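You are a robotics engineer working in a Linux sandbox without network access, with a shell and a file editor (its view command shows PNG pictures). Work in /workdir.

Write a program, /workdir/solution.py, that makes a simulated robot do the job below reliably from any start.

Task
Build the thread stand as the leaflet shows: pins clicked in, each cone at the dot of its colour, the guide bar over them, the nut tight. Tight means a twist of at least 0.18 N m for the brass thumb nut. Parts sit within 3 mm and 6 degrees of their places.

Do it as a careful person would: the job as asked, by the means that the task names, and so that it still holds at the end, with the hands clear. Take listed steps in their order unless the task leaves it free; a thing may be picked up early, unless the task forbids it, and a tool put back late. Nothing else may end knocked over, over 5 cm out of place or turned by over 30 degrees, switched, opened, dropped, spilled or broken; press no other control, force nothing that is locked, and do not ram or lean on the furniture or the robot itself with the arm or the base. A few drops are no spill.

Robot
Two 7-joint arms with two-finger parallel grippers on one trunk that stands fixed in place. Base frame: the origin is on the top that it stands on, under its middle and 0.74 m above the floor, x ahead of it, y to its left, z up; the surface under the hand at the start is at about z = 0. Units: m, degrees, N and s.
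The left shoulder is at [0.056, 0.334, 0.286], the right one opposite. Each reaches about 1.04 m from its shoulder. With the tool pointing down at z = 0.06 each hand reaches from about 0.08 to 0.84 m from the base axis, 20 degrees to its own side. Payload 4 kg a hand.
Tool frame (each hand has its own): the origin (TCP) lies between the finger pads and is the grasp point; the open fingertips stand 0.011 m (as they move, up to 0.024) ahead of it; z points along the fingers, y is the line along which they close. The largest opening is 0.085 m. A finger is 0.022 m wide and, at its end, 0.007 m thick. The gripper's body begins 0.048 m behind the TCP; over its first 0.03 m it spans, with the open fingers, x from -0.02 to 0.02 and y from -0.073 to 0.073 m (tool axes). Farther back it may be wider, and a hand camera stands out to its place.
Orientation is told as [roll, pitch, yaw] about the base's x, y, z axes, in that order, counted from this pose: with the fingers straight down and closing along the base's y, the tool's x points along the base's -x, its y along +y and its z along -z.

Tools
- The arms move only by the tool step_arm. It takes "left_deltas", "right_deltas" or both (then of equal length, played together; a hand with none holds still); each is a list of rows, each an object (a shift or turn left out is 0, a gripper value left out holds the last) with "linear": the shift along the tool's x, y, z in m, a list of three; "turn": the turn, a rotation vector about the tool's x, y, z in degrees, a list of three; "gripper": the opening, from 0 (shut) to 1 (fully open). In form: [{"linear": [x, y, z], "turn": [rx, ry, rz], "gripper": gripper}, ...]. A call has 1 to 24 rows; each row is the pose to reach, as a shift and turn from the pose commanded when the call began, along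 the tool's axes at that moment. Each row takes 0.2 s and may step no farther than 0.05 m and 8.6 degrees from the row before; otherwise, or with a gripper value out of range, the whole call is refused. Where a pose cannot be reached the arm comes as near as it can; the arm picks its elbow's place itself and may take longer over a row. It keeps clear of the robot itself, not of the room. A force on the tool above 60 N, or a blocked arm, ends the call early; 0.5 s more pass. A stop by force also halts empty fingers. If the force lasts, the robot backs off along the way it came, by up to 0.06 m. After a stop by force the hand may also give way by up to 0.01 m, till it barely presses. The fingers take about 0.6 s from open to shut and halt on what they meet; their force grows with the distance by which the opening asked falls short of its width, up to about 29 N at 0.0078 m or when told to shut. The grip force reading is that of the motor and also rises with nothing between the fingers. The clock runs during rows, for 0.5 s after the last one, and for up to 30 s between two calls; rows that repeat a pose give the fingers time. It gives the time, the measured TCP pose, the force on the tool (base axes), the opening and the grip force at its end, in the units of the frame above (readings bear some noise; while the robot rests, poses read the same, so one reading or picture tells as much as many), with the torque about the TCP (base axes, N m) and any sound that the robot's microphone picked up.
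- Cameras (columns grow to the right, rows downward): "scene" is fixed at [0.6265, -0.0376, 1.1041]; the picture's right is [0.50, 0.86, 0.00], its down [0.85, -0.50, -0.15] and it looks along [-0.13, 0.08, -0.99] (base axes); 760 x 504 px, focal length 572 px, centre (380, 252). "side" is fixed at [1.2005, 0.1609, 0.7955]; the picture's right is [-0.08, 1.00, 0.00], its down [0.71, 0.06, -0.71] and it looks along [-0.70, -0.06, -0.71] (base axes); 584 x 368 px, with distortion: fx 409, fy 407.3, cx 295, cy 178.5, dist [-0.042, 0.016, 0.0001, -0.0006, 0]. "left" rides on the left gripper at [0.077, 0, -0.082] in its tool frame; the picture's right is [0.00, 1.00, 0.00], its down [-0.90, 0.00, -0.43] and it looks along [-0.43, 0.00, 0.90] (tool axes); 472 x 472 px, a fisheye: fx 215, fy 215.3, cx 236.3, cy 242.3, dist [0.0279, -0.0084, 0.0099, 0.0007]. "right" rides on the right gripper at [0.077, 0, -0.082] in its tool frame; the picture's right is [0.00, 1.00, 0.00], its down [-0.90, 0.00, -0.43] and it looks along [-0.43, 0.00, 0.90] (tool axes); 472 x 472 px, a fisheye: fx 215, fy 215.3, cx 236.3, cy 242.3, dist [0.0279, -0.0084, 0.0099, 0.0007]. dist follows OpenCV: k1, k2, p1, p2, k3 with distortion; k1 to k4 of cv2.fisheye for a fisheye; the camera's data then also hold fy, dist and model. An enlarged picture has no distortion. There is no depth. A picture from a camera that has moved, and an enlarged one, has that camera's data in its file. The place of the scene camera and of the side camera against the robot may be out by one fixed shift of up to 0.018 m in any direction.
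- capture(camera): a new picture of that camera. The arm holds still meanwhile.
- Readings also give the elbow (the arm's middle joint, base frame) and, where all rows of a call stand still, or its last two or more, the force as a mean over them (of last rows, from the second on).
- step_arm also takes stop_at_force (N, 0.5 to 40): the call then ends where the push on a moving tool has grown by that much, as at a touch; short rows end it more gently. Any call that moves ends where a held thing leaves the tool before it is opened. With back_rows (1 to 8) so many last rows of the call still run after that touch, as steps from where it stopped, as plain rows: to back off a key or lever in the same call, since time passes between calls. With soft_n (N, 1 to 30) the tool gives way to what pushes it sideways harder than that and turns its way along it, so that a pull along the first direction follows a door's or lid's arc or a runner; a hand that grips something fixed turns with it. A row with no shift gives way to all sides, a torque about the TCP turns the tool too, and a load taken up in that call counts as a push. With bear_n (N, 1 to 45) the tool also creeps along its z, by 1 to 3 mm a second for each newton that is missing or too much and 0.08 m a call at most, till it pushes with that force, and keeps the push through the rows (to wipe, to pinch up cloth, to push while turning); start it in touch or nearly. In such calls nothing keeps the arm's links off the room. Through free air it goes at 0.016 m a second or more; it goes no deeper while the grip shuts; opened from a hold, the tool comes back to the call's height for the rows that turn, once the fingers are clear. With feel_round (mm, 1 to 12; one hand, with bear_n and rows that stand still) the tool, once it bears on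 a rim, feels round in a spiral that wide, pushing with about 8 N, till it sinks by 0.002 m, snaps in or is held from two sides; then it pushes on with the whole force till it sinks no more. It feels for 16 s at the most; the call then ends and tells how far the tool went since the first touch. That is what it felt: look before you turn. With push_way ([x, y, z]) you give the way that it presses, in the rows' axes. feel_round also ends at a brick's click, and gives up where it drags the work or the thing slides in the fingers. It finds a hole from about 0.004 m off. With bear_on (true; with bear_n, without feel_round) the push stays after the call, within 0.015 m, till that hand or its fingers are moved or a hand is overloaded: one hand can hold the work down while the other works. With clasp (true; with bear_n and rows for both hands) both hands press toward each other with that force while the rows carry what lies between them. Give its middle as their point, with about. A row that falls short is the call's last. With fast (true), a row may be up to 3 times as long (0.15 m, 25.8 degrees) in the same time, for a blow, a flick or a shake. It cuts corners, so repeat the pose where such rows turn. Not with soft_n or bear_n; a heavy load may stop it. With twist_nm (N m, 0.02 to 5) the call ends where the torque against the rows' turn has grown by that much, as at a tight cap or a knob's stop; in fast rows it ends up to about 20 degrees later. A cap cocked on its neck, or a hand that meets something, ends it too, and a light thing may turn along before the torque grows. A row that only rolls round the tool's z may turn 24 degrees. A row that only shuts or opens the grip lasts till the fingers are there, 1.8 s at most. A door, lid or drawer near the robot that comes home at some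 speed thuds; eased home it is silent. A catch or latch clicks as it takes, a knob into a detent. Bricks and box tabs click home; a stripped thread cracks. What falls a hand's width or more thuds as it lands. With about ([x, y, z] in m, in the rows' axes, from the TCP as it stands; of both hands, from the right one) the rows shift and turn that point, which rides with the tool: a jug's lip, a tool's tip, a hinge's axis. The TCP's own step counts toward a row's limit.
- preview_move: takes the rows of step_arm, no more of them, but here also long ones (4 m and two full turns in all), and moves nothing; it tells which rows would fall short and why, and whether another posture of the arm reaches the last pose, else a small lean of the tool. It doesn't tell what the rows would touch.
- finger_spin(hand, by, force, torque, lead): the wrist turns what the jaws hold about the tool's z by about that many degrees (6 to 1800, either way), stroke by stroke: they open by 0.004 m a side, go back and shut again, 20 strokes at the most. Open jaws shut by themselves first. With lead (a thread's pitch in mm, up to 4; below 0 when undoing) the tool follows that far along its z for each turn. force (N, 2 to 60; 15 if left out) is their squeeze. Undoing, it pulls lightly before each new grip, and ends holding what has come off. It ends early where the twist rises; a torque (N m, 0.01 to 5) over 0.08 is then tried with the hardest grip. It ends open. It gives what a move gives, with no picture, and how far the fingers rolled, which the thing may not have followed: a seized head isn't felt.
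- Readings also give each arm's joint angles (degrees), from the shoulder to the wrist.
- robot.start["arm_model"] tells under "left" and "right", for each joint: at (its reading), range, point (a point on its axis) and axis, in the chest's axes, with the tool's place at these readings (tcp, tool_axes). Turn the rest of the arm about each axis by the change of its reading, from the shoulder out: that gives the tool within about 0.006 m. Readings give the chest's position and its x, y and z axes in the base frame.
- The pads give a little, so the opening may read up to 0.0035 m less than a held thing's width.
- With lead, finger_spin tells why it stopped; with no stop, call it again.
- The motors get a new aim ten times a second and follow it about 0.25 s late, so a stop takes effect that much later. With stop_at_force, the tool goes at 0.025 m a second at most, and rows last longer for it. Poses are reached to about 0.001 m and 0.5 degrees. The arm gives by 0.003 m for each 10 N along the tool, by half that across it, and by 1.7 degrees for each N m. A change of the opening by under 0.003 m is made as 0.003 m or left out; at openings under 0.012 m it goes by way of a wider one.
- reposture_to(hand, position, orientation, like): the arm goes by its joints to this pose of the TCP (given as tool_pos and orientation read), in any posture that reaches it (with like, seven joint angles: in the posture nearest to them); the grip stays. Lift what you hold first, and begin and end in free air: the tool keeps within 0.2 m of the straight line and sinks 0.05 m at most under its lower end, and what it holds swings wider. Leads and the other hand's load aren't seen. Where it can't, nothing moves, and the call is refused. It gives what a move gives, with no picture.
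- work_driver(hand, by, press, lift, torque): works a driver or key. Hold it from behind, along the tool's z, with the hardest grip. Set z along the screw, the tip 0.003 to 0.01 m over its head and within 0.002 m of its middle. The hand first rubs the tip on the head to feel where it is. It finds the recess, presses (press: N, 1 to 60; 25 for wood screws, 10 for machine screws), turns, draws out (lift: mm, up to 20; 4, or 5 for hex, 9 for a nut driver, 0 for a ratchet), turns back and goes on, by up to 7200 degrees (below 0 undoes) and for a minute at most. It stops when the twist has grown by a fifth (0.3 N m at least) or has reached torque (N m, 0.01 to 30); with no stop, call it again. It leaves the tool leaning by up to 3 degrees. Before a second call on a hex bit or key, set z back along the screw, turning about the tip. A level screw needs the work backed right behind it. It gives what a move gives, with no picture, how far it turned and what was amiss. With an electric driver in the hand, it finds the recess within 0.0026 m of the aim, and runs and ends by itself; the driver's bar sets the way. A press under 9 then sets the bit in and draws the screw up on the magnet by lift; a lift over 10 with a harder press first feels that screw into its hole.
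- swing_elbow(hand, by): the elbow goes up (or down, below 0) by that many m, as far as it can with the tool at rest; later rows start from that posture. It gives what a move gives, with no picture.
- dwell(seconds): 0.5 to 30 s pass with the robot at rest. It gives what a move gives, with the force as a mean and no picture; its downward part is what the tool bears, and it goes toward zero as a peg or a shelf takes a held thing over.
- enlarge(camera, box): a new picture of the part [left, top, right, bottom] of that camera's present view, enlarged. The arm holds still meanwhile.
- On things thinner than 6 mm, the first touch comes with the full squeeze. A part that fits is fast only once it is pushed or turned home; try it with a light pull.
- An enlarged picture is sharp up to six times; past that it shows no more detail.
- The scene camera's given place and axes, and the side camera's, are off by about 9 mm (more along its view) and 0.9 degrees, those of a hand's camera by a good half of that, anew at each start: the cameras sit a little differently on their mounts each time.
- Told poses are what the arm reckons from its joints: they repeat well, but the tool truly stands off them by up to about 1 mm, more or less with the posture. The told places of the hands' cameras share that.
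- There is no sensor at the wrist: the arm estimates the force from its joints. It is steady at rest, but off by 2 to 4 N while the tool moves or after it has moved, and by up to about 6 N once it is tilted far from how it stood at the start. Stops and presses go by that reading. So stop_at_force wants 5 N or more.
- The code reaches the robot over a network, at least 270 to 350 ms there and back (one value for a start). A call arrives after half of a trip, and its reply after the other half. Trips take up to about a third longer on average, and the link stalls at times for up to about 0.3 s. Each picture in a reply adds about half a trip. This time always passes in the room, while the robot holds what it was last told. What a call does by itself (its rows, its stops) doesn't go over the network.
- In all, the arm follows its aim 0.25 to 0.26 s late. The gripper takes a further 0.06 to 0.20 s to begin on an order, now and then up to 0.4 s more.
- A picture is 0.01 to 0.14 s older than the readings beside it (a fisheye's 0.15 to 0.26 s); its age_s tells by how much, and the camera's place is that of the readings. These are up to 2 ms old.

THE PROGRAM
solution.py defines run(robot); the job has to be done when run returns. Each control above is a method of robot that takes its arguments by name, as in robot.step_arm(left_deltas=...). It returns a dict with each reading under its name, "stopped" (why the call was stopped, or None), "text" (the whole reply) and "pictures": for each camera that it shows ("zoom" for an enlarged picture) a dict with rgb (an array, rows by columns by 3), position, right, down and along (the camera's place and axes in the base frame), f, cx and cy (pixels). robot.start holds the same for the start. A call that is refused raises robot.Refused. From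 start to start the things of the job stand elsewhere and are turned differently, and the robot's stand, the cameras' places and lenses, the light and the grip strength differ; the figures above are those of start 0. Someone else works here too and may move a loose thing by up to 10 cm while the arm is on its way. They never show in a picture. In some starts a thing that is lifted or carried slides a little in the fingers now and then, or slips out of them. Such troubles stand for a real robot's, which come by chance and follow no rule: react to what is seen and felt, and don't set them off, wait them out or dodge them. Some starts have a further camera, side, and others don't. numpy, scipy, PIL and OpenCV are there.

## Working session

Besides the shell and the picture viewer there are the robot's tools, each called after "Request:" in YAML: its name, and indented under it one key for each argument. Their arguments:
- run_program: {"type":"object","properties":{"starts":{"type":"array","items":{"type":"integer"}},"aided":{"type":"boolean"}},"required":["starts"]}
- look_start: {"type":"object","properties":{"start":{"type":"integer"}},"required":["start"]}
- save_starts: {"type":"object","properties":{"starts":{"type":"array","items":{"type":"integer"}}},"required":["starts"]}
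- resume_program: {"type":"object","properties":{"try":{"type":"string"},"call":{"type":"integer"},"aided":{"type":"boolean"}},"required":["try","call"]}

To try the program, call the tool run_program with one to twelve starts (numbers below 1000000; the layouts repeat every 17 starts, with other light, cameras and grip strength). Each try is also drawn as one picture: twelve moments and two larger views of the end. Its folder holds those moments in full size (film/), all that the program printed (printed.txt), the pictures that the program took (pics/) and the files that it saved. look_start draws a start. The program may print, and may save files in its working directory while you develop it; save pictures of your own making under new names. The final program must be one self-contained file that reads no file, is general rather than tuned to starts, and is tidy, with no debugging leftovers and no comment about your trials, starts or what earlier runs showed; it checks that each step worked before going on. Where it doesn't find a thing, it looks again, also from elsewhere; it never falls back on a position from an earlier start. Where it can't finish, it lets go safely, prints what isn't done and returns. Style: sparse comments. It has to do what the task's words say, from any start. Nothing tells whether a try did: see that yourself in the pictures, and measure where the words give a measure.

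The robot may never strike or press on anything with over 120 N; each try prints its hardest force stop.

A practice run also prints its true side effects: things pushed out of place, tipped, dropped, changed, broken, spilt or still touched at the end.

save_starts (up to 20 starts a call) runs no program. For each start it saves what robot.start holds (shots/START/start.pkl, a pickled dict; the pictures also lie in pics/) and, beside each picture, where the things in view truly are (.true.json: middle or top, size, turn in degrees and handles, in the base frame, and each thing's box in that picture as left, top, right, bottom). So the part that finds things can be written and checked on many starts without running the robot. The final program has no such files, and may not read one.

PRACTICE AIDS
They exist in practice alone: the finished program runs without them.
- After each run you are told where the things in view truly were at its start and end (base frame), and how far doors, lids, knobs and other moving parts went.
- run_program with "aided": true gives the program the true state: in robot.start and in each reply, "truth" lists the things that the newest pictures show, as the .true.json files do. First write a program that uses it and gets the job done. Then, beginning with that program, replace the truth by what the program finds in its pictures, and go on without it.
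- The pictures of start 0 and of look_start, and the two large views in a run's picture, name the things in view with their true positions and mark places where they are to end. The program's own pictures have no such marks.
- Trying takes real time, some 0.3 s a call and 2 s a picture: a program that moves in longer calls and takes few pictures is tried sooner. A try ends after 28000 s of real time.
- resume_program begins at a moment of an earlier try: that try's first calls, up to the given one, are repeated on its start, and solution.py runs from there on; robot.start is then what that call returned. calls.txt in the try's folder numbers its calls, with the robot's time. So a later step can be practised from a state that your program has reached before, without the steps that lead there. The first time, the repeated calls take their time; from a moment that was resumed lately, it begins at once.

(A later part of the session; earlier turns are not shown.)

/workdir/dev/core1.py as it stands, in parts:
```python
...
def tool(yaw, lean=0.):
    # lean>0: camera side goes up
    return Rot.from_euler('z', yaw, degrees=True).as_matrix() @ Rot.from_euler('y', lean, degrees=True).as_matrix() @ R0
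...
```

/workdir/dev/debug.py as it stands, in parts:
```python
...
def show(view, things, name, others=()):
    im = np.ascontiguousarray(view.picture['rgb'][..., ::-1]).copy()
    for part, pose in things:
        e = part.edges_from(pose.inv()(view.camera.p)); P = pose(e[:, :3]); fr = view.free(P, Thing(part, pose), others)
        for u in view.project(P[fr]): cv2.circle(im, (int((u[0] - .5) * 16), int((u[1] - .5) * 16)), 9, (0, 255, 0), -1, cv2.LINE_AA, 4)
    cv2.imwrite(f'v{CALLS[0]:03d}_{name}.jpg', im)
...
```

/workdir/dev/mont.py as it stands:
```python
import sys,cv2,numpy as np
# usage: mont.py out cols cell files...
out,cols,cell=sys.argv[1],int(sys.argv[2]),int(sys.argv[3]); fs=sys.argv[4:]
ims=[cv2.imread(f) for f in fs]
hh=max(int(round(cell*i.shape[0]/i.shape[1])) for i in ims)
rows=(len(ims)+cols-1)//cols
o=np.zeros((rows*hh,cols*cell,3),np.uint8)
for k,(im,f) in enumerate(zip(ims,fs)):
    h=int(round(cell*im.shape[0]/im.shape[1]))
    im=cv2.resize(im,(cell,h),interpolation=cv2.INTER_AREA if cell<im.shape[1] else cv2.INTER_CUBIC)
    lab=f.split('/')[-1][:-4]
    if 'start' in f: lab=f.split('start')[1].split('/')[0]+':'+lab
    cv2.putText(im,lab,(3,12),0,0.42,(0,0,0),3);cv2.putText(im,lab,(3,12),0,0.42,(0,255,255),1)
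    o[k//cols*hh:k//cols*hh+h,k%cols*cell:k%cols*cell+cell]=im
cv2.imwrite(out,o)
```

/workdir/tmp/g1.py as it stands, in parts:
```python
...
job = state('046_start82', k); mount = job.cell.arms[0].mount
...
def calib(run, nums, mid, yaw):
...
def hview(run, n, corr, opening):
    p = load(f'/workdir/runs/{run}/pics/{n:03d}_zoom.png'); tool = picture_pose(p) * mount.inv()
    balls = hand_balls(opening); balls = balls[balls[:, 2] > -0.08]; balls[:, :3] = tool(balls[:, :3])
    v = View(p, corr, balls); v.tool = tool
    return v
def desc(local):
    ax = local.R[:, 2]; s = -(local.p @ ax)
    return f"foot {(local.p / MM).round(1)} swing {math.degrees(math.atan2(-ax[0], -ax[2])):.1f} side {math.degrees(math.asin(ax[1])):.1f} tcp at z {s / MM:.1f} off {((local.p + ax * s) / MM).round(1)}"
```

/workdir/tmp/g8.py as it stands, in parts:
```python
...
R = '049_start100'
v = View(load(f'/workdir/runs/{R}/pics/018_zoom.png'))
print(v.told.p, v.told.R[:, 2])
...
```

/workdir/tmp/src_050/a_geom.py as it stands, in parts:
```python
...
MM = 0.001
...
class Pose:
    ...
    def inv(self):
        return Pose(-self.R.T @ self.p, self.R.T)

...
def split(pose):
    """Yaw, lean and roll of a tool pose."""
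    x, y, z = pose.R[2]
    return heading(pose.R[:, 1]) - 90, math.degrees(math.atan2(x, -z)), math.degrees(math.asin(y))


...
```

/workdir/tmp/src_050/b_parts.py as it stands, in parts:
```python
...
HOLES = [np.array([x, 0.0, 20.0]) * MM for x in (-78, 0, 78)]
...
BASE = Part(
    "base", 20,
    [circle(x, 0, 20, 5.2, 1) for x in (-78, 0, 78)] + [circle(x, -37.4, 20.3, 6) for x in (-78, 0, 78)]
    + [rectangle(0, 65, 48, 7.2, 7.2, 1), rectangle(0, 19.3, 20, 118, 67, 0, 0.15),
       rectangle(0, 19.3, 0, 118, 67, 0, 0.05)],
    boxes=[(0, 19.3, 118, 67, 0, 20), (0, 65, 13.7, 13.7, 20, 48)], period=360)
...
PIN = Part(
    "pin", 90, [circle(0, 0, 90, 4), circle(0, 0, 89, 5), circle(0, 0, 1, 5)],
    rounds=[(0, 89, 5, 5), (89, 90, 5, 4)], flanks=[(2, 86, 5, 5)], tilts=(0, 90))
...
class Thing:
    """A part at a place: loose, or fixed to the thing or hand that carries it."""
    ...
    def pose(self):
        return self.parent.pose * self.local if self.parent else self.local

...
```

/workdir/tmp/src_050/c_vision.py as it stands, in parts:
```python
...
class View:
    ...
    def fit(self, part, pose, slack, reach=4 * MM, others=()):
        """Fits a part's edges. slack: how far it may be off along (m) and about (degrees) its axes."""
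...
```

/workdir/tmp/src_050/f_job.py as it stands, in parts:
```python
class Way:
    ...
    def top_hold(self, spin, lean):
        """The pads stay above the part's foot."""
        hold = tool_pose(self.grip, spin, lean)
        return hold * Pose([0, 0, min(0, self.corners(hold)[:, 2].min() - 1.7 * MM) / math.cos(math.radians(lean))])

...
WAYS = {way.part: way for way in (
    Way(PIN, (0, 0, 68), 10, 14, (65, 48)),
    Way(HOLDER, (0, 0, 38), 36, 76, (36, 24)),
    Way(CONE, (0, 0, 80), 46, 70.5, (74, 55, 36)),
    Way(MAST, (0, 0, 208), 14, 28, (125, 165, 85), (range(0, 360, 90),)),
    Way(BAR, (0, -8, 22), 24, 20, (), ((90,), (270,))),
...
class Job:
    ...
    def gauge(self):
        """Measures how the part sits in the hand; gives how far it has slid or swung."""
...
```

View /workdir/runs/050_start113/film.png

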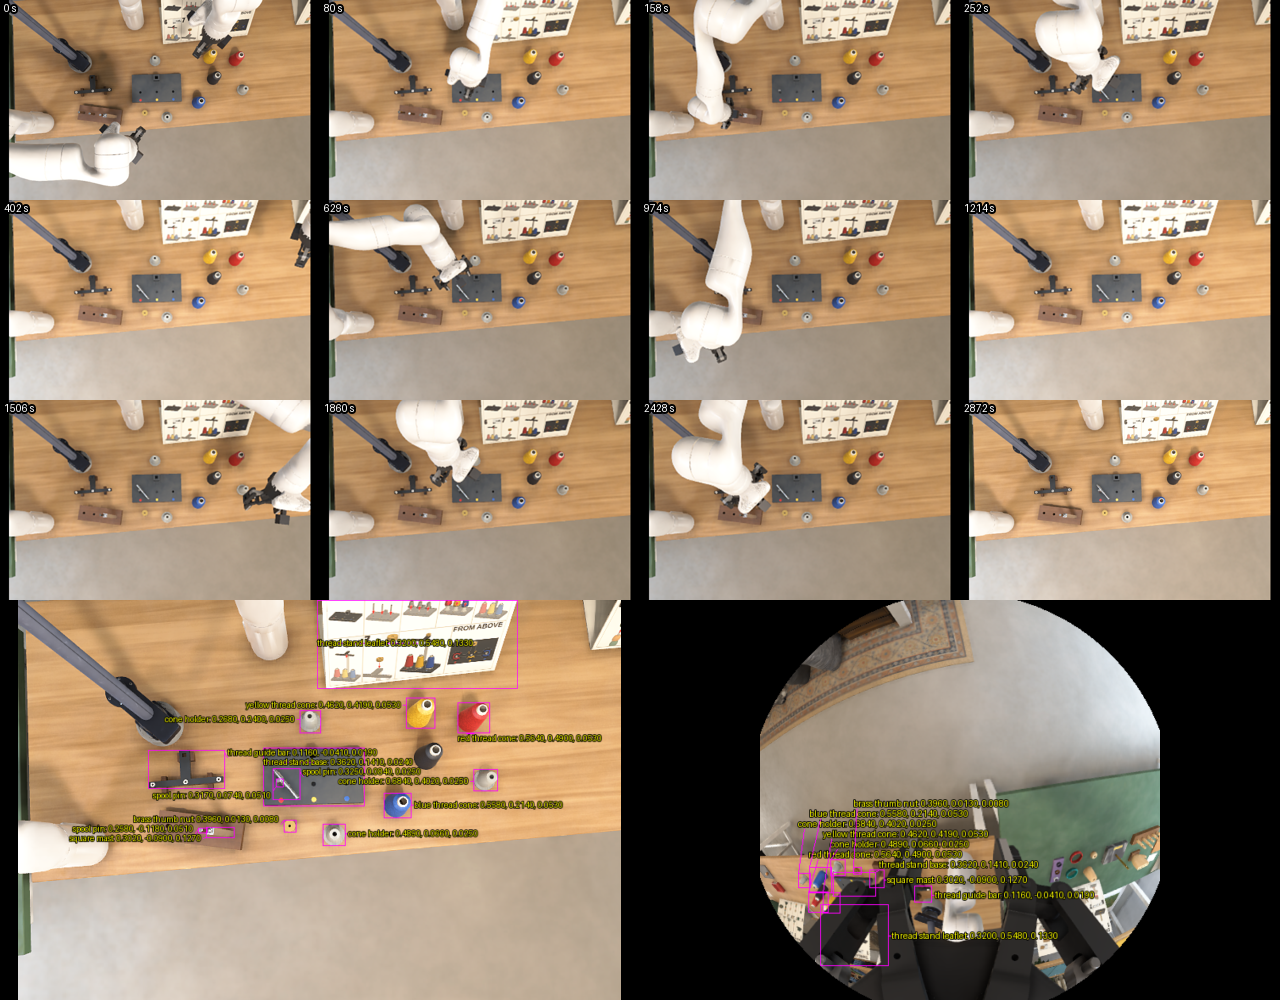

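```bash
cd /workdir && ls runs/050_start113/pics | grep zoom.png | sed 's/_zoom.png//' | sort -n | head -60 | tr '\n' ' '; echo; sed -n 100,135p runs/050_start113/calls.txt | tr '\n' ';'; python3 dev/mont.py tmp/m.jpg 5 380 $(ls runs/050_start113/pics | grep zoom.png | sort -n | sed -n 14,33p | sed 's#^#runs/050_start113/pics/#')
```

```text
006 007 009 014 017 019 024 029 032 034 037 042 043 047 053 054 065 072 076 077 081 087 088 098 107 109 110 117 120 122 124 125 128 129 133 134 135 136 137 138 139 143 145 148 150 153 155 160 162 169 171 172 174 176 179 180 181 182 183 184 
100 234.4 s enlarge;101 235.8 s enlarge;102 244.0 s step_arm;103 244.3 s enlarge;104 245.7 s enlarge;105 251.8 s step_arm;106 256.3 s reposture_to;107 256.6 s enlarge;108 257.8 s enlarge;109 259.0 s enlarge;110 260.1 s enlarge;111 261.2 s enlarge;112 262.4 s enlarge;113 263.6 s enlarge;114 269.4 s step_arm;115 270.4 s step_arm;116 270.7 s enlarge;117 276.9 s step_arm;118 277.1 s enlarge;119 283.8 s step_arm;120 284.1 s enlarge;121 292.7 s step_arm;122 293.0 s enlarge;123 301.4 s step_arm;124 301.7 s enlarge;125 309.9 s step_arm;126 310.1 s enlarge;127 317.8 s step_arm;128 319.3 s swing_elbow;129 320.2 s step_arm;130 320.5 s enlarge;131 327.1 s step_arm;132 327.4 s enlarge;133 332.1 s step_arm;134 333.7 s step_arm;135 338.2 s step_arm;
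```

View /workdir/tmp/m.jpg

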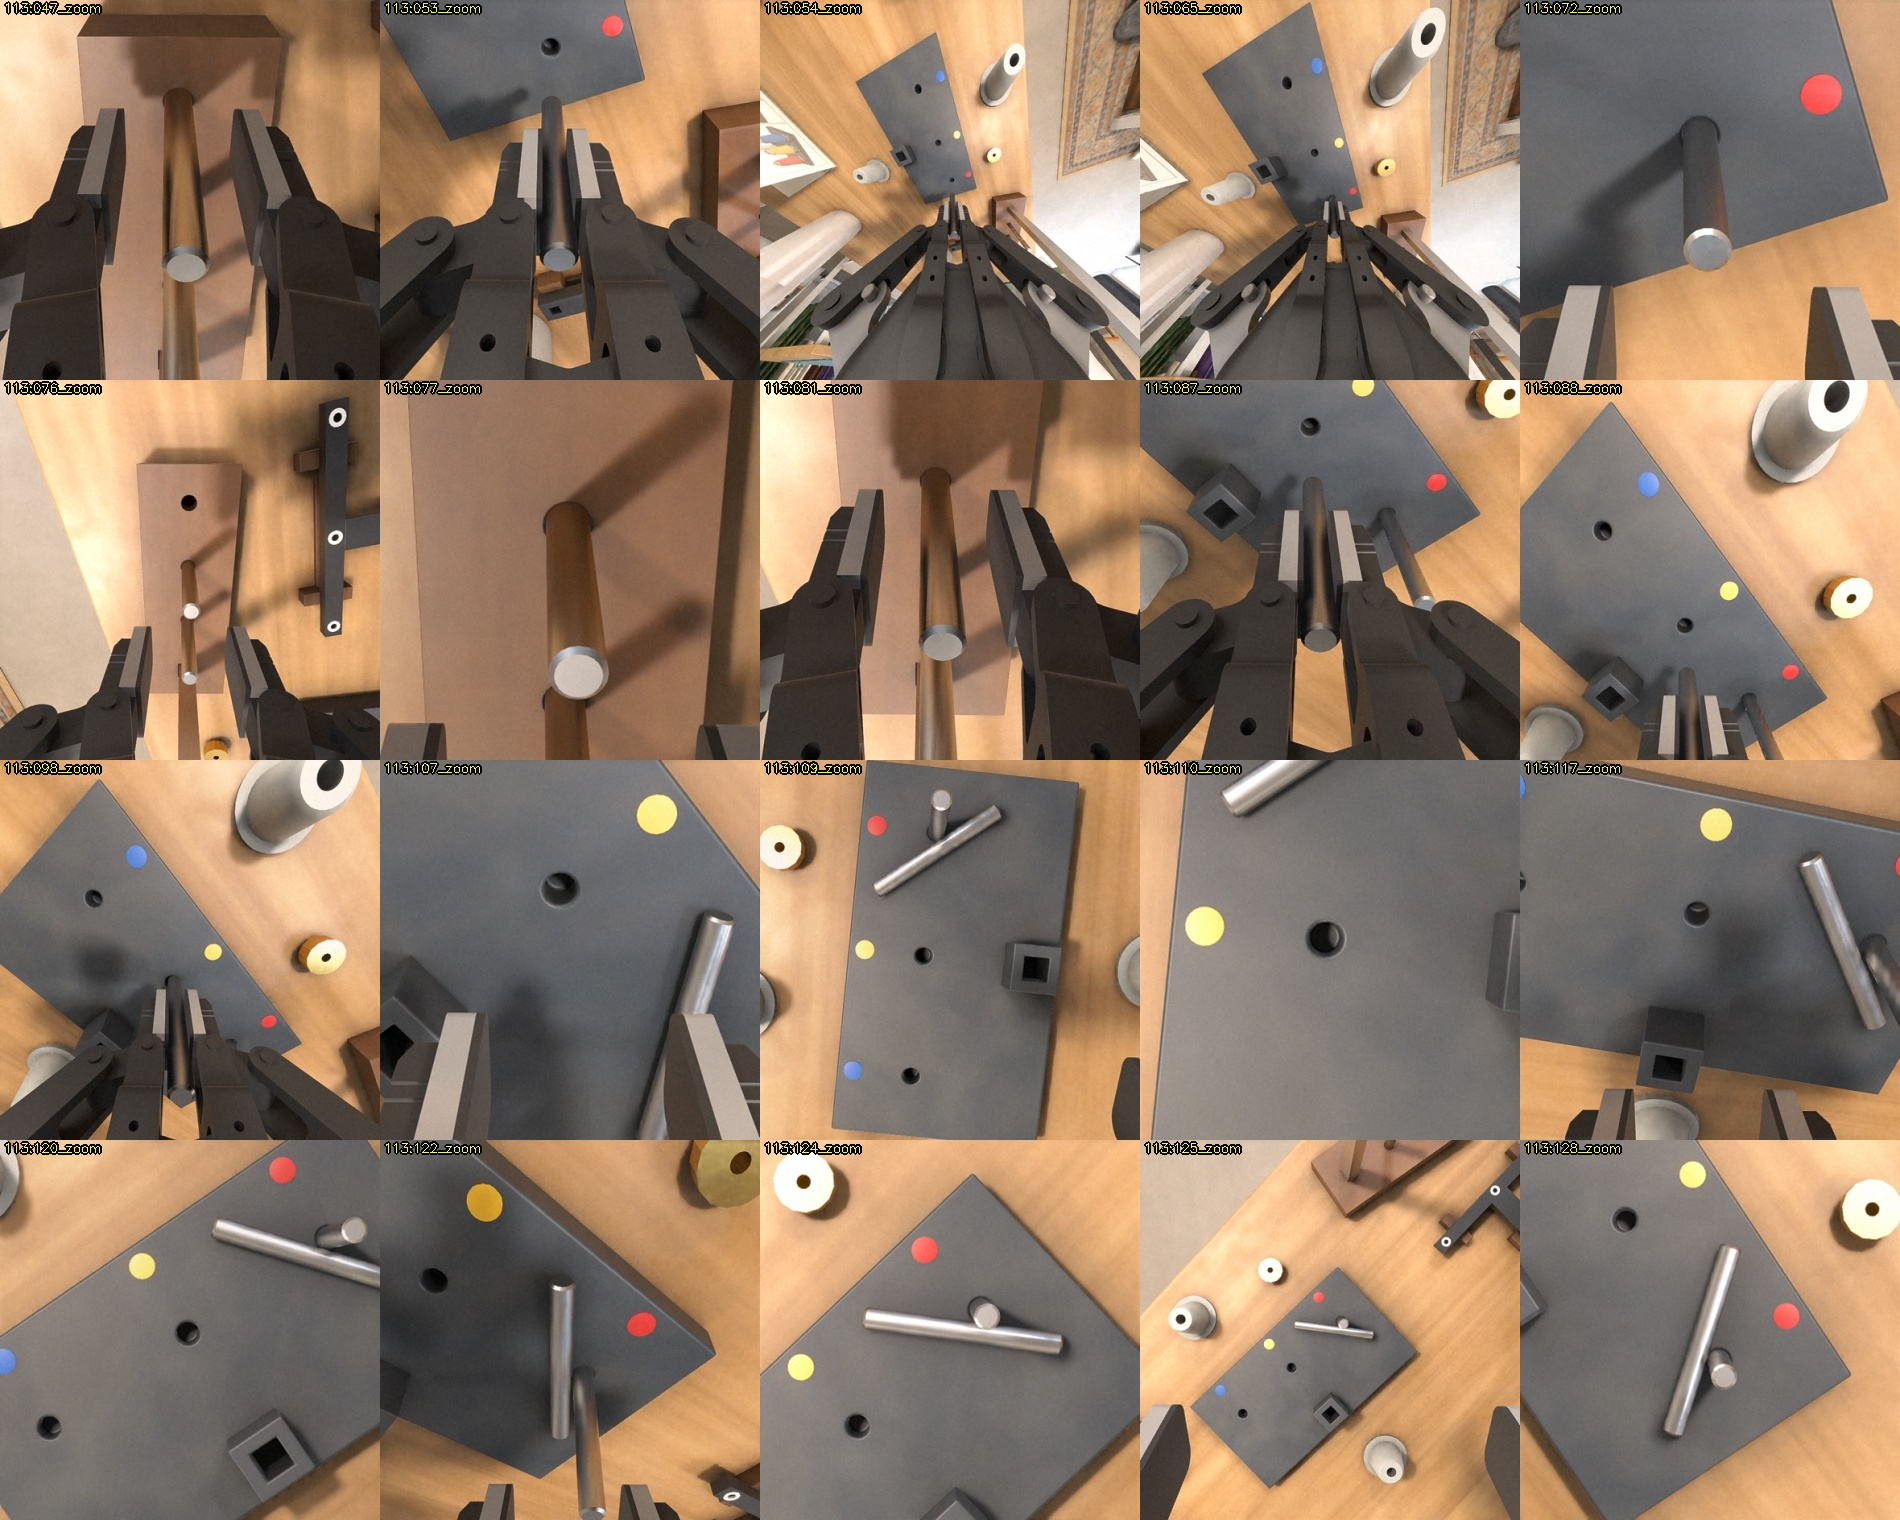

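```bash
cd /workdir && cat > tmp/k1.py <<'E'
exec(open('/workdir/tmp/g1.py').read())
R = '050_start113'
corr, base = calib(R, (9, 14, 17, 19, 24, 29, 32, 34, 37), (0.362, 0.141), 41)
pickle.dump((corr, base.p, base.yaw), open('/workdir/tmp/cal113.pkl', 'wb'))
class A: pass
arm = A(); job.arm = arm
for n, h in ((53, 0), (54, 0), (65, 0), (87, 1), (88, 1), (98, 1), (107, 1)):
    v = hview(R, n, corr, 0.009)
    fb = v.fit(BASE, base, [3 * MM, 3 * MM, 0.7 * MM, 0, 0, 1], 3 * MM)
    print(n, 'tool', v.tool.p / MM, np.round(split(v.tool), 1), 'hole in tool', v.tool.inv()(base(HOLES[h])) / MM, 'base fit', round(fb.support, 2), round(fb.seen, 2), (fb.pose(HOLES[h]) - base(HOLES[h])) / MM)
    if n in (53, 65, 87, 98):
        lean = split(v.tool)[1]
        thing = Thing(PIN, (WAYS[PIN].top_hold(0, round(lean))).inv(), arm); arm.held = thing; arm.pose = v.tool; arm.look = lambda *a: v
        f0 = v.fit(PIN, thing.pose, [MM, MM, MM, 1.5, 1.5, 0], 2 * MM)
        print('   plain', round(f0.support, 2), desc(v.tool.inv() * f0.pose))
        try: print('   slid', round(Job.gauge(job) / MM, 1), desc(thing.local), round(v.fit(PIN, thing.pose, [0] * 6, MM).support, 2), 'foot - hole', (thing.pose.p - base(HOLES[h])) / MM)
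        except Trouble as t: print(t)
        CALLS[0] = n; show(v, [(PIN, thing.pose), (BASE, base)], 'g')
E
python3 tmp/k1.py; python3 dev/mont.py tmp/m.jpg 3 640 runs/050_start113/pics/087_zoom.png runs/050_start113/pics/098_zoom.png runs/050_start113/pics/065_zoom.png tmp/wd/v087_g.jpg tmp/wd/v098_g.jpg tmp/wd/v053_g.jpg
```

```text
8 corr [-4.05  2.16  1.85] [ 0.71  0.02 -0.38] base [374.86 125.98   0.1 ] 41.42494255089916
53 tool [305.01  69.68 128.33] [-159.     0.1   -0.1] hole in tool [ 12.17  -0.05 108.25] base fit 0.93 0.29 [-0.28 -0.53  0.12]
   plain 0.51 foot [-0.4 -0.4 67.4] swing 0.2 side 0.5 tcp at z 67.4 off [-0.6  0.2  0. ]
   slid 4.7 foot [-4.4  0.3 66.8] swing -2.7 side -0.0 tcp at z 66.9 off [-1.3  0.3 -0.1] 0.86 foot - hole [-15.37  -6.43  41.45]
54 tool [305.01  69.58 128.34] [-159.     0.1   -0.1] hole in tool [ 12.21  -0.14 108.25] base fit 1.0 0.97 [-0.43 -1.01  0.11]
65 tool [317.8   74.45  75.97] [-158.9    2.3   -0.3] hole in tool [-3.62 -0.13 55.77] base fit 0.95 0.95 [-0.21 -0.9  -0.09]
   plain 0.43 foot [-2.7  0.2 67.6] swing -0.9 side 0.3 tcp at z 67.6 off [-1.5  0.6 -0. ]
   slid 6.3 foot [-7.4  0.4 64.5] swing -6.5 side 0.0 tcp at z 64.9 off [-0.   0.4 -0. ] 0.61 foot - hole [-3.03 -1.69 -8.86]
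87 tool [361.84 124.89 127.48] [-178.9   -0.1    0.1] hole in tool [ 13.13  -1.02 107.38] base fit 0.78 0.6 [-0.44 -0.67 -0.01]
   plain 0.58 foot [-0.3 -0.4 67.4] swing -0.2 side 0.5 tcp at z 67.4 off [-0.1  0.2  0. ]
   slid 4.6 foot [-4.5  0.3 68.3] swing -2.1 side 0.1 tcp at z 68.4 off [-2.   0.4 -0.1] 0.85 foot - hole [-17.6   -1.62  39.1 ]
88 tool [361.84 124.89 127.58] [-178.9   -0.1    0.1] hole in tool [ 13.13  -1.01 107.48] base fit 0.89 0.94 [-0.39 -0.66  0.09]
98 tool [379.02 124.03  78.04] [-178.8    1.8    0.2] hole in tool [-5.93 -2.26 57.78] base fit 0.85 0.7 [-0.57 -0.62  0.17]
   plain 0.18 foot [-2.6 -0.3 67.8] swing -2.0 side -0.1 tcp at z 67.9 off [-0.2 -0.4 -0. ]
   slid 12.2 foot [-4.3 -0.1 56.1] swing -3.8 side 0.5 tcp at z 56.2 off [-0.6  0.4 -0. ] 0.66 foot - hole [ 1.64 -2.13  1.75]
107 tool [379.15 124.41 141.62] [-178.7    1.8    0.6] hole in tool [ -8.12  -2.92 121.31] base fit 0.61 0.42 [-0.46 -0.6  -0.6 ]
```

View /workdir/tmp/m.jpg

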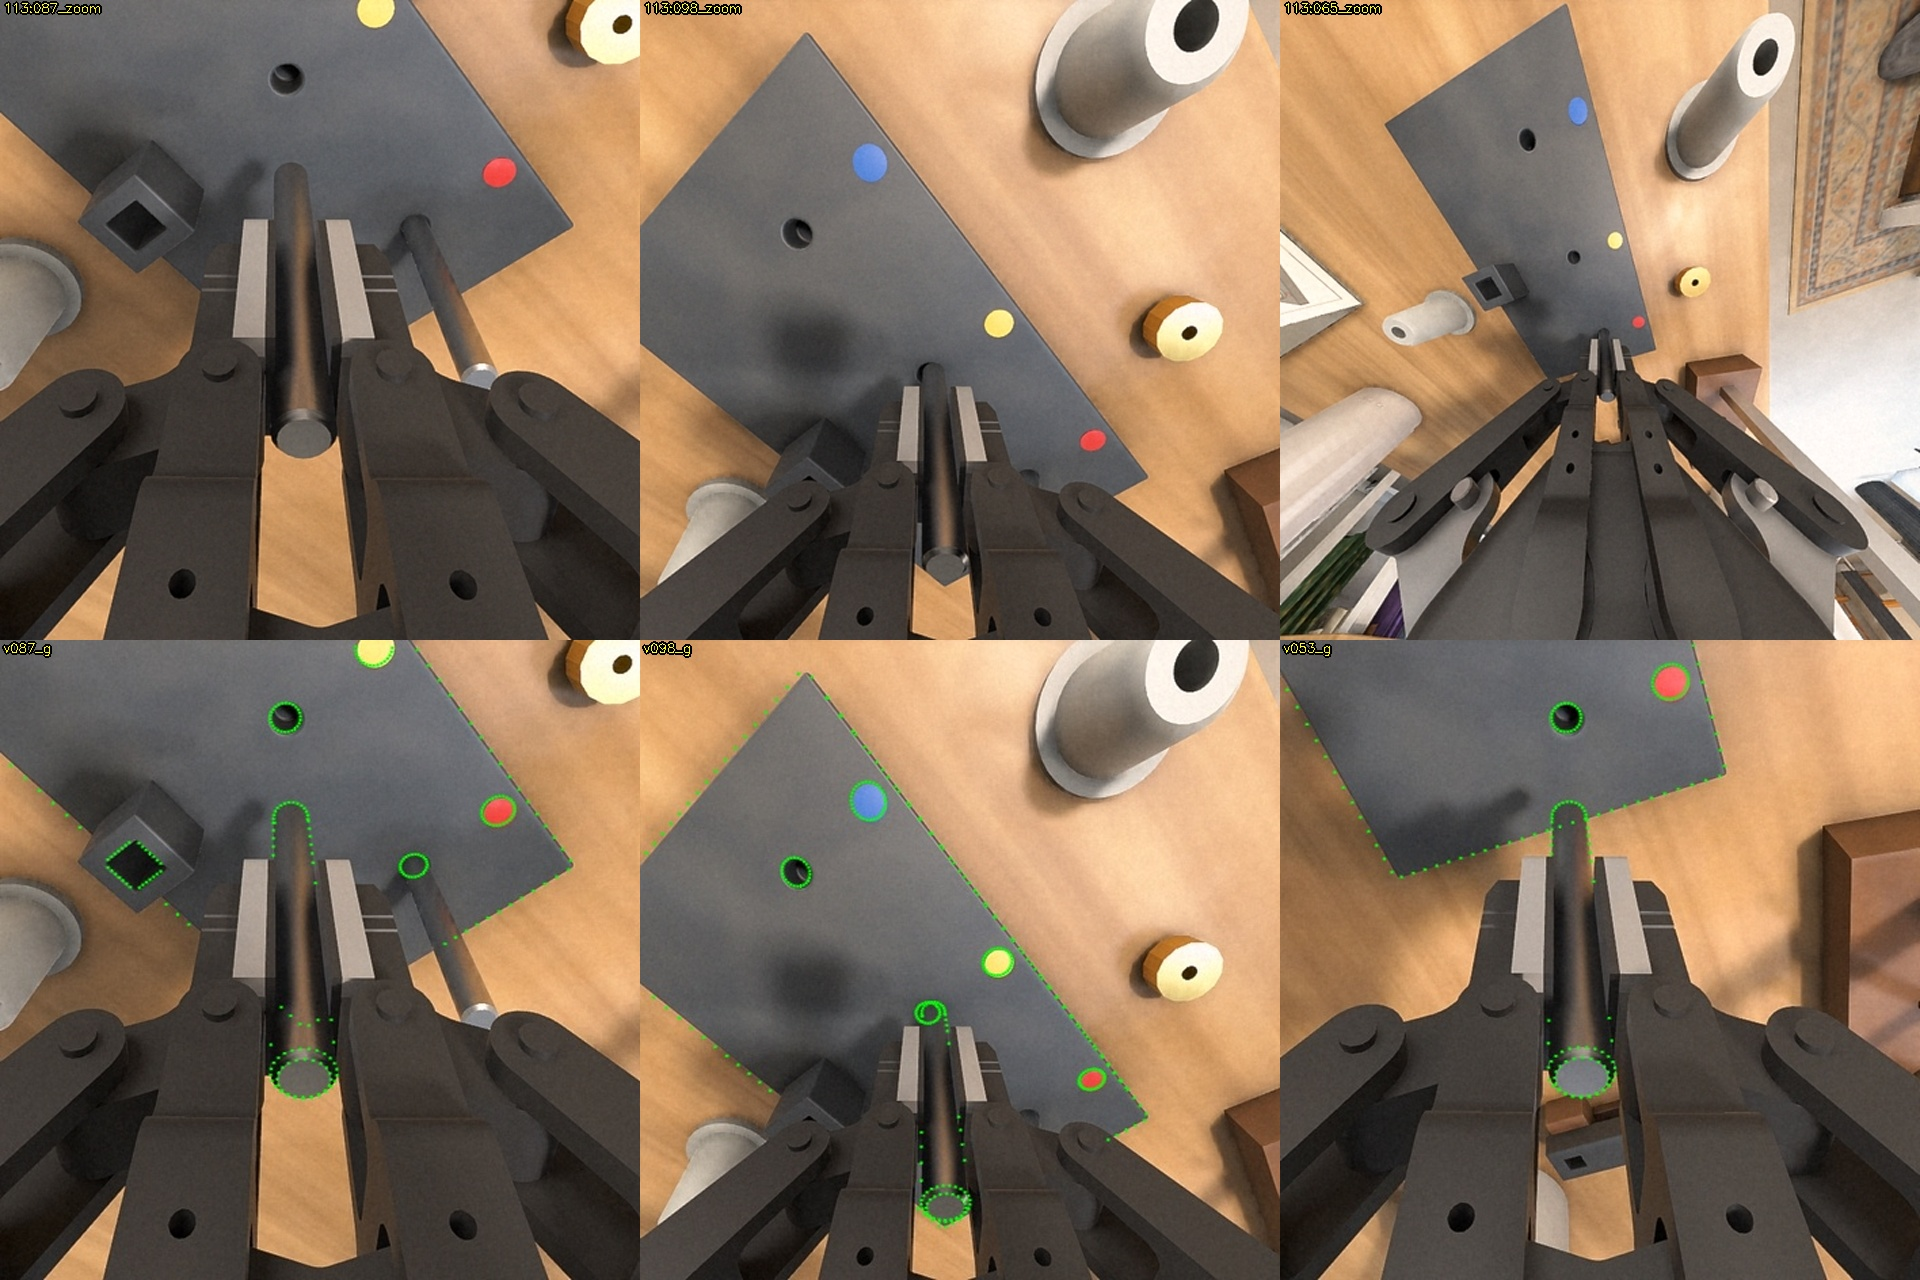

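```bash
cd /workdir && dev/mk.sh debug; sed -n 1,135p src/e_cell.py
```

```text
KIT = {BASE: 1, BAR: 1, CONE: 4, HOLDER: 3, BLOCK: 1, NUT: 1}
BASE_MARKS = np.array([*HOLES, *DOTS, SOCKET])
SCENE_TILES = ((0.45, 0.12), (0.25, -0.1), (0.68, 0.34), (0.25, 0.25), (0.6, -0.1), (0.55, 0.5), (0.8, 0.1))
SWEEP = ((0.45, 0.15), (0.25, 0.25), (0.45, 0.4), (0.7, 0.5), (0.7, 0.25), (0.55, -0.05), (0.3, -0.2), (0.2, 0.0))


class Cell:
    """The robot and what is known of the table."""

    def __init__(self, robot):
        self.robot, self.reply = robot, robot.start
        self.scene = View(robot.start["pictures"]["scene"])
        self.things, self.ground, self.fence, self.rest = [], [], None, None
        self.berth, self.clearing = 0.06, (np.zeros(2), -9.0)
        self.heard = ""
        self.dot_votes, self.mirages = [], []
        self.arms = [Arm(self, hand) for hand in HANDS]

    def call(self, name, **arguments):
        try:
            reply = getattr(self.robot, name)(**arguments)
        except self.robot.Refused as refusal:
            raise Trouble(f"{name} was refused: {refusal}") from None
        if "left_tool_pos" in reply:
            self.reply = reply
            self.heard += "".join(line for line in reply["text"].splitlines() if line.startswith("heard"))
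        return reply

    def enlarge(self, camera, wide, pixels, pad):
        size = np.array(wide.rgb.shape[1::-1])
        low, high = pixels.min(0) - pad, pixels.max(0) + pad
        half = np.minimum(size * max(((high - low) / size).max(), 1 / 6), size) / 2
        middle = np.clip((low + high) / 2, half, size - half)
        box = np.r_[middle - half, middle + half].round().astype(int).tolist()
        return self.call("enlarge", camera=camera, box=box)["pictures"]["zoom"]

    def all(self, part):
        return [thing for thing in self.things if thing.part is part]

    @property
    def base(self):
        return self.all(BASE)[0]

    def others(self, thing):
        return [other for other in self.things if other is not thing and not other.lost]

    def note_ground(self):
        self.ground = [thing.middle[:2] for thing in self.things]
        self.ground += [mark[:2] for base in self.all(BASE) for mark in base.pose(BASE_MARKS)]
        self.fence = ConvexHull(self.ground, qhull_options="QJ").equations if len(self.ground) > 3 else None

    def beyond(self, points):
        """How far points lie outside the ground that the kit was found on."""
        return (points[..., :2] @ self.fence[:, :2].T + self.fence[:, 2]).max(-1)

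    def unknown_distance(self, points):
        """Outside that ground and the clearing round a stray part, things as tall as the leaflet may stand."""
        if self.fence is None:
            return points[..., 2] - 0.27
        centre, radius = self.clearing
        outside = np.minimum(self.beyond(points), np.linalg.norm(points[..., :2] - centre, axis=-1) - radius)
        return np.maximum(points[..., 2] - 0.27, 0.87 * (0.06 + 0.55 * points[..., 2] - outside))

    def room(self, thing, points):
        """The room that a thing would have to spare at these points."""
        gaps = [other.distance(points) for other in self.others(thing)] + [0.07 - 4 * self.beyond(points)]
        return np.min(gaps + [np.linalg.norm(points - self.rest, axis=-1) - 0.07], 0)

    def free_places(self, thing, tilt):
        """Poses for a thing on the emptiest parts of the table, and the room that each has."""
        low, high = np.min(self.ground, 0), np.max(self.ground, 0)
        spots = np.array(list(itertools.product(*(np.arange(a, b, 0.03) for a, b in zip(low, high)), [0.015])))
        places = [thing.part.resting(spot, 0, tilt).spun(yaw, spot)
                  for spot in spots[np.argsort(-self.room(thing, spots))[:40]] for yaw in range(0, 360, 30)]
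        return places, self.room(thing, np.array([place(thing.part.balls[::3, :3]) for place in places])).min(1)

    def lift_hands(self):
        rises = {arm: arm.pose.R.T @ UP * max(0, 0.42 - arm.pose.p[2]) for arm in self.arms}
        self.call("step_arm", **{f"{arm.hand}_deltas": [{"linear": (rise * k / 10).tolist()} for k in range(1, 11)]
                                 for arm, rise in rises.items()})
        for arm in self.arms:
            arm.track()
            arm.park()

    def make_way(self, arm):
        for other in self.arms:
            if other is not arm:
                other.park()

    def overlook(self, centre, distance, arms):
        """Takes a camera to a new place above a point; gives its arm, or None where none gets there."""
        options = []
        for arm, turn, lean in itertools.product(arms, range(30, 360, 50), (22, 0, -12)):
            pose = arm.aim(centre, distance, arm.bearing(centre) + turn, lean)
            margin, (shift, swing) = arm.margin(pose), pose.gap(arm.pose)
            if margin > 5 and arm.clearance([pose], FULL_OPEN)[0] > 0.03 and (shift > 0.15 or swing > 60):
                options.append((min(margin, 25) + 20 * arm.calibrated + lean / 3, arm, pose))
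        for _, arm, pose in sorted(options, key=lambda option: -option[0])[:3]:
            with suppress(Trouble):
                self.make_way(arm)
                arm.travel(pose, None if arm.held else FULL_OPEN)
                return arm
        return None

    def hand_views(self, places=SWEEP, radii=(0.22,)):
        """Views of these places, each with the middle and radius of what it covers."""
        for x, y, *_ in places:
            centre = np.r_[x, y, 0.03]
            arm = self.overlook(centre, 0.46, [arm for arm in self.arms if arm.held] or self.arms)
            for radius in radii if arm else ():
                yield arm.look(centre, radius), centre, 1.2 * radius

    def scene_views(self):
        for arm in self.arms:
            if not arm.held:
                arm.park()
        scene = self.scene
        for x, y in SCENE_TILES:
            centre = np.r_[x, y, 0.03]
            picture = self.enlarge("scene", scene, scene.project([centre]), 0.24 / scene.pixel(centre))
            yield View(picture, np.r_[(scene.told.inv() * scene.camera).p, 0, 0, 0]), centre, 0.36

    def flats(self, part):
        """The things on which a part may have come to rest."""
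        return [] if part in (BASE, BLOCK) else self.all(BASE) + self.all(BLOCK)

    def level(self, part, points):
        """The height of the top under each point."""
        levels = np.zeros(points.shape[:-1])
        for flat in self.flats(part):
            *_, top = flat.part.boxes[0]
            over = flat.distance(points * [1, 1, 0] + UP * top / 2) < -2 * MM
            levels = np.where(over, top, levels)
```

```bash
cd /workdir && sed -n 196,365p src/e_cell.py
```

```text
                fit = tilted if tilted.support > fit.support + 0.1 else fit
            if fit.seen > 0.25 and fit.support > 0.62 and looks_right(view, part, fit.pose):
                fit.colour = cone_colour(view, fit.pose) if part is CONE and not pose.lying else None
                if part is not BAR or fit.pose.tilt < 4:
                    fit.pose = self.settle(view, part, fit.pose)
                if not self.taken(view, Thing(part, fit.pose), others):
                    fits.append(fit)
        return sorted(fits, key=lambda fit: -fit.support)

    def taken(self, view, thing, known):
        """Whether a known thing is in that place or, for a standing rod, anywhere behind its cap."""
        part, cap = thing.part, thing.pose([0, 0, thing.part.top])
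        behind = np.linspace(cap, view.onto_table(cap), 40 if part in CAPS and not thing.pose.lying else 0)
        rivals = [t for t in known if t not in self.flats(part) and not t.stands_in(part)]
        return any(rival.distance(thing.middle) < 0.008 or (rival.distance(behind) < 2 * MM).any() for rival in rivals)

    def spot(self, view, part, centre, radius, known, tilt=0):
        """Parts of a kind in a wide view, other than the known things."""
        found = []
        guess = part.resting(centre, REST_TOP if part is BAR else 0, tilt)
        for fit in self.match(view, part, guess, radius, 180, known, True, 20 if part in CAPS else 12):
            thing = Thing(part, fit.pose, colour=fit.colour)
            whole = not part.period or view.shows(thing.points).all()
            doubtful = (tilt or part in CAPS) and not (view.tool and amid_wood(view, thing, known))
            if fit.good(0.62 if tilt else 0.72, 0.35) and whole and not doubtful and not self.taken(view, thing, found):
                found.append(thing)
        return found

    @property
    def lacking(self):
        return {part: count - len(self.all(part)) for part, count in KIT.items() if len(self.all(part)) < count}

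    def survey(self, views):
        """Goes through the views until the kit is complete."""
        for view, centre, radius in views:
            for part, count in self.lacking.items():
                found = self.spot(view, part, centre, radius, self.things)[:count]
                self.things += found
                if found and part is BLOCK:
                    self.things += [Thing(PIN, Pose(seat), found[0]) for seat in PIN_SEATS]
                    self.things += [Thing(MAST, Pose(MAST_SEAT), found[0])]
                    self.orient(view, found[0])
            self.note_ground()
            if not self.lacking:
                return

    def orient(self, view, block):
        """Tells the two ends of the block apart by what stands in it."""
        def support(pose):
            block.put(pose)
            riders = [thing for thing in self.things if thing.parent is block]
            slack = [2 * MM, 2 * MM, MM, 0.5, 0.5, 0]
            fits = [view.best_of(t.part, shiftings(t.pose, 4, 0), slack, self.others(t), 2) for t in riders]
            return sum(fit.support * fit.seen for fit in fits)

        block.put(max([block.pose, block.pose * upright([0, 0, 0], 180)], key=support))

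    def finds(self, view, centre, radius, thing, nests):
        """Where a view shows a thing: in one of its nests, or standing or lying in the open."""
        part, others = thing.part, self.others(thing)
        for nest in nests if view.tool else ():
            poses = leanings(part, nest.pose) if part in CAPS else shiftings(nest.pose, 2, 3)
            fit = view.best_of(CAPS.get(part, part), poses, [0.5 * MM] * 3 + [0.2] * 3, others, 3)
            if fit.good(0.75, 0.35) and (part not in CAPS or looks_right(view, part, fit.pose)):
                yield nest
        for tilt in part.tilts if view.tool else (0,):
            yield from self.spot(view, part, centre, radius, others, tilt)

    def seek(self, thing, nests=()):
        """Finds a thing that is no longer where it was; places that misled twice are passed over."""
        if not thing.lost and (thing.pose.lying or thing.part in CAPS):
            self.mirages.append(thing.middle)
        nearby = self.hand_views([thing.middle] * 2, (0.08, 0.19) if thing.part in CAPS else (0.19,))

        def doubt(found):
            toppled = found.part not in CAPS and found.pose.lying and not found.pose.upended
            return found.parent is None, toppled, np.linalg.norm((found.middle - centre)[:2])

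        for view, centre, radius in itertools.chain(nearby, self.scene_views(), self.hand_views()):
            for found in sorted(self.finds(view, centre, radius, thing, nests), key=doubt):
                misled = sum(np.linalg.norm(found.middle - mirage) < 0.02 for mirage in self.mirages)
                if found.colour in (thing.colour, None) and misled < 2 and self.beyond(found.middle) < 0.25:
                    thing.put(found.pose, found.parent)
                    if thing.part is BLOCK:
                        self.orient(view, thing)
                    return
        self.mirages = []
        raise Trouble(f"the {thing} is nowhere to be seen")

    def refind(self, arm, thing, support=0.0):
        """Finds a loose thing close to where it was, from where the hand is."""
        view = arm.look(thing.points, 0.03)
        fits = self.match(view, thing.part, thing.pose, 0.03, 18 if thing.pose.lying else 8, self.others(thing))
        if not fits or fits[0].support < support:
            return False
        thing.put(fits[0].pose)
        thing.colour = fits[0].colour or thing.colour
        if thing.part in CAPS and not thing.pose.lying:
            self.plumb(view, thing)
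        return True

    def plumb(self, view, rod):
        """A standing rod is found by its cap; its flanks tell whether it stands free or sticks in a hole."""
        part, cap = rod.part, rod.pose([0, 0, rod.part.top])
        sight = (view.camera.p - cap) / (view.camera.p - cap)[2]
        groups = [[rod.pose]]
        bores = [(flat.pose(mouth), depth) for flat in self.flats(part) for mouth, depth in BORES[flat.part]]
        for mouth, depth in bores:
            tops = [cap + sight * (mouth[2] + part.top - sink - cap[2]) for sink in np.arange(2 * MM, depth, MM)]
            poses = [Pose(top, tipping(top - mouth) @ rod.pose.R) * Pose(-UP * part.top) for top in tops]
            groups.append([pose for pose in poses if pose.tilt < 20])
        fits = [view.best_of(part, poses, [0.5 * MM] * 3 + [0.5] * 3, self.others(rod), 3) for poses in groups if poses]
        best = max(fits, key=lambda fit: fit.support)
        if best.good(0.5, 0.3):
            rod.put(best.pose)

    def calibrate(self, arm):
        """Finds how the hand's camera truly sits, from views of the base."""
        base, first = self.base, self.base.pose
        centre = base.pose([0, 0.014, PLATE_TOP])
        outward = centre[:2] - arm.kin.shoulder[:2]
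        spot = arm.kin.shoulder[:2] + unit(outward) * np.clip(np.linalg.norm(outward), 0.36, 0.58)
        bearing = arm.bearing(spot)
        poses = [tool_pose([*spot, 0.29], bearing + turn) for turn in (180, 290)]
        poses += [tool_pose([*spot, 0.185], bearing + turn) for turn in (300, 180, 60)]
        poses += [tool_pose([*spot, 0.29], bearing + 70)]
        poses += [arm.aim(centre + rot(UP, bearing) @ [along, 0, 0], 0.33, bearing + turn, 22)
                  for along, turn in ((-0.06, 110), (0.07, 150))]
        sights = []
        for pose in poses:
            lifted = [pose.raised(rise) for rise in (0, 0.04, 0.08, 0.14)]
            lifted = [pose for pose in lifted if arm.margin(pose) > 4 and arm.clearance([pose], FULL_OPEN)[0] > 0.03]
            if not lifted:
                continue
            arm.travel(lifted[0], FULL_OPEN)
            view = arm.look(base.pose(BASE_MARKS), 0.02 if sights else 0.045)
            fits = self.match(view, BASE, base.pose, 0.045, 6, self.others(base), True, 2)
            if fits and fits[0].good():
                fit = view.fit(BASE, fits[0].seen_at, [0.01] * 3 + [2] * 3, 1.5 * MM, self.others(base))
                sights.append((view, view.project(fit.pose(BASE_MARKS))))
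                base.put(upright([*fit.pose.p[:2], 0], fit.pose.yaw))
                if view.free(fit.pose(DOTS), Thing(BASE, fit.pose), self.others(base)).all():
                    self.dot_votes.append(dot_colours(view, fit.pose))
        if len(sights) < 5:
            self.seek(base)
            raise Trouble("too few views of the base")

        def misses(x):
            marks = upright(x[6:9], math.degrees(x[9]))(BASE_MARKS)
            slips = x[10:].reshape(-1, 6)
            rows = [(lens(view.picture, view.told.nudged(x[:6] + slip).inv()(marks)) - pixels).ravel() / 0.1
                    for (view, pixels), slip in zip(sights, slips)]
            return np.concatenate([*rows, (slips / ([0.2 * MM] * 3 + [0.0005] * 3)).ravel(), x[:6] / 0.01, [x[8] / MM]])

        guess = np.r_[arm.correction, base.pose.p, math.radians(base.pose.yaw), np.zeros(6 * len(sights))]
        x = least_squares(misses, guess, x_scale=1e-3).x
        if abs(x[10:].reshape(-1, 6)[:, :3]).max() > 1.2 * MM:
            raise Trouble("the views of the base disagree")
        base.put(upright(x[6:9], math.degrees(x[9])))
        if not any(other.calibrated for other in self.arms):
            shift = np.r_[(base.pose.p - first.p)[:2], 0]
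            self.scene.camera = self.scene.camera.moved(shift)
            for thing in self.others(base):
                if thing.parent is None:
                    thing.put(thing.pose.moved(shift))
            self.note_ground()
        arm.correction, arm.calibrated, self.berth = x[:6], True, 0.035
```

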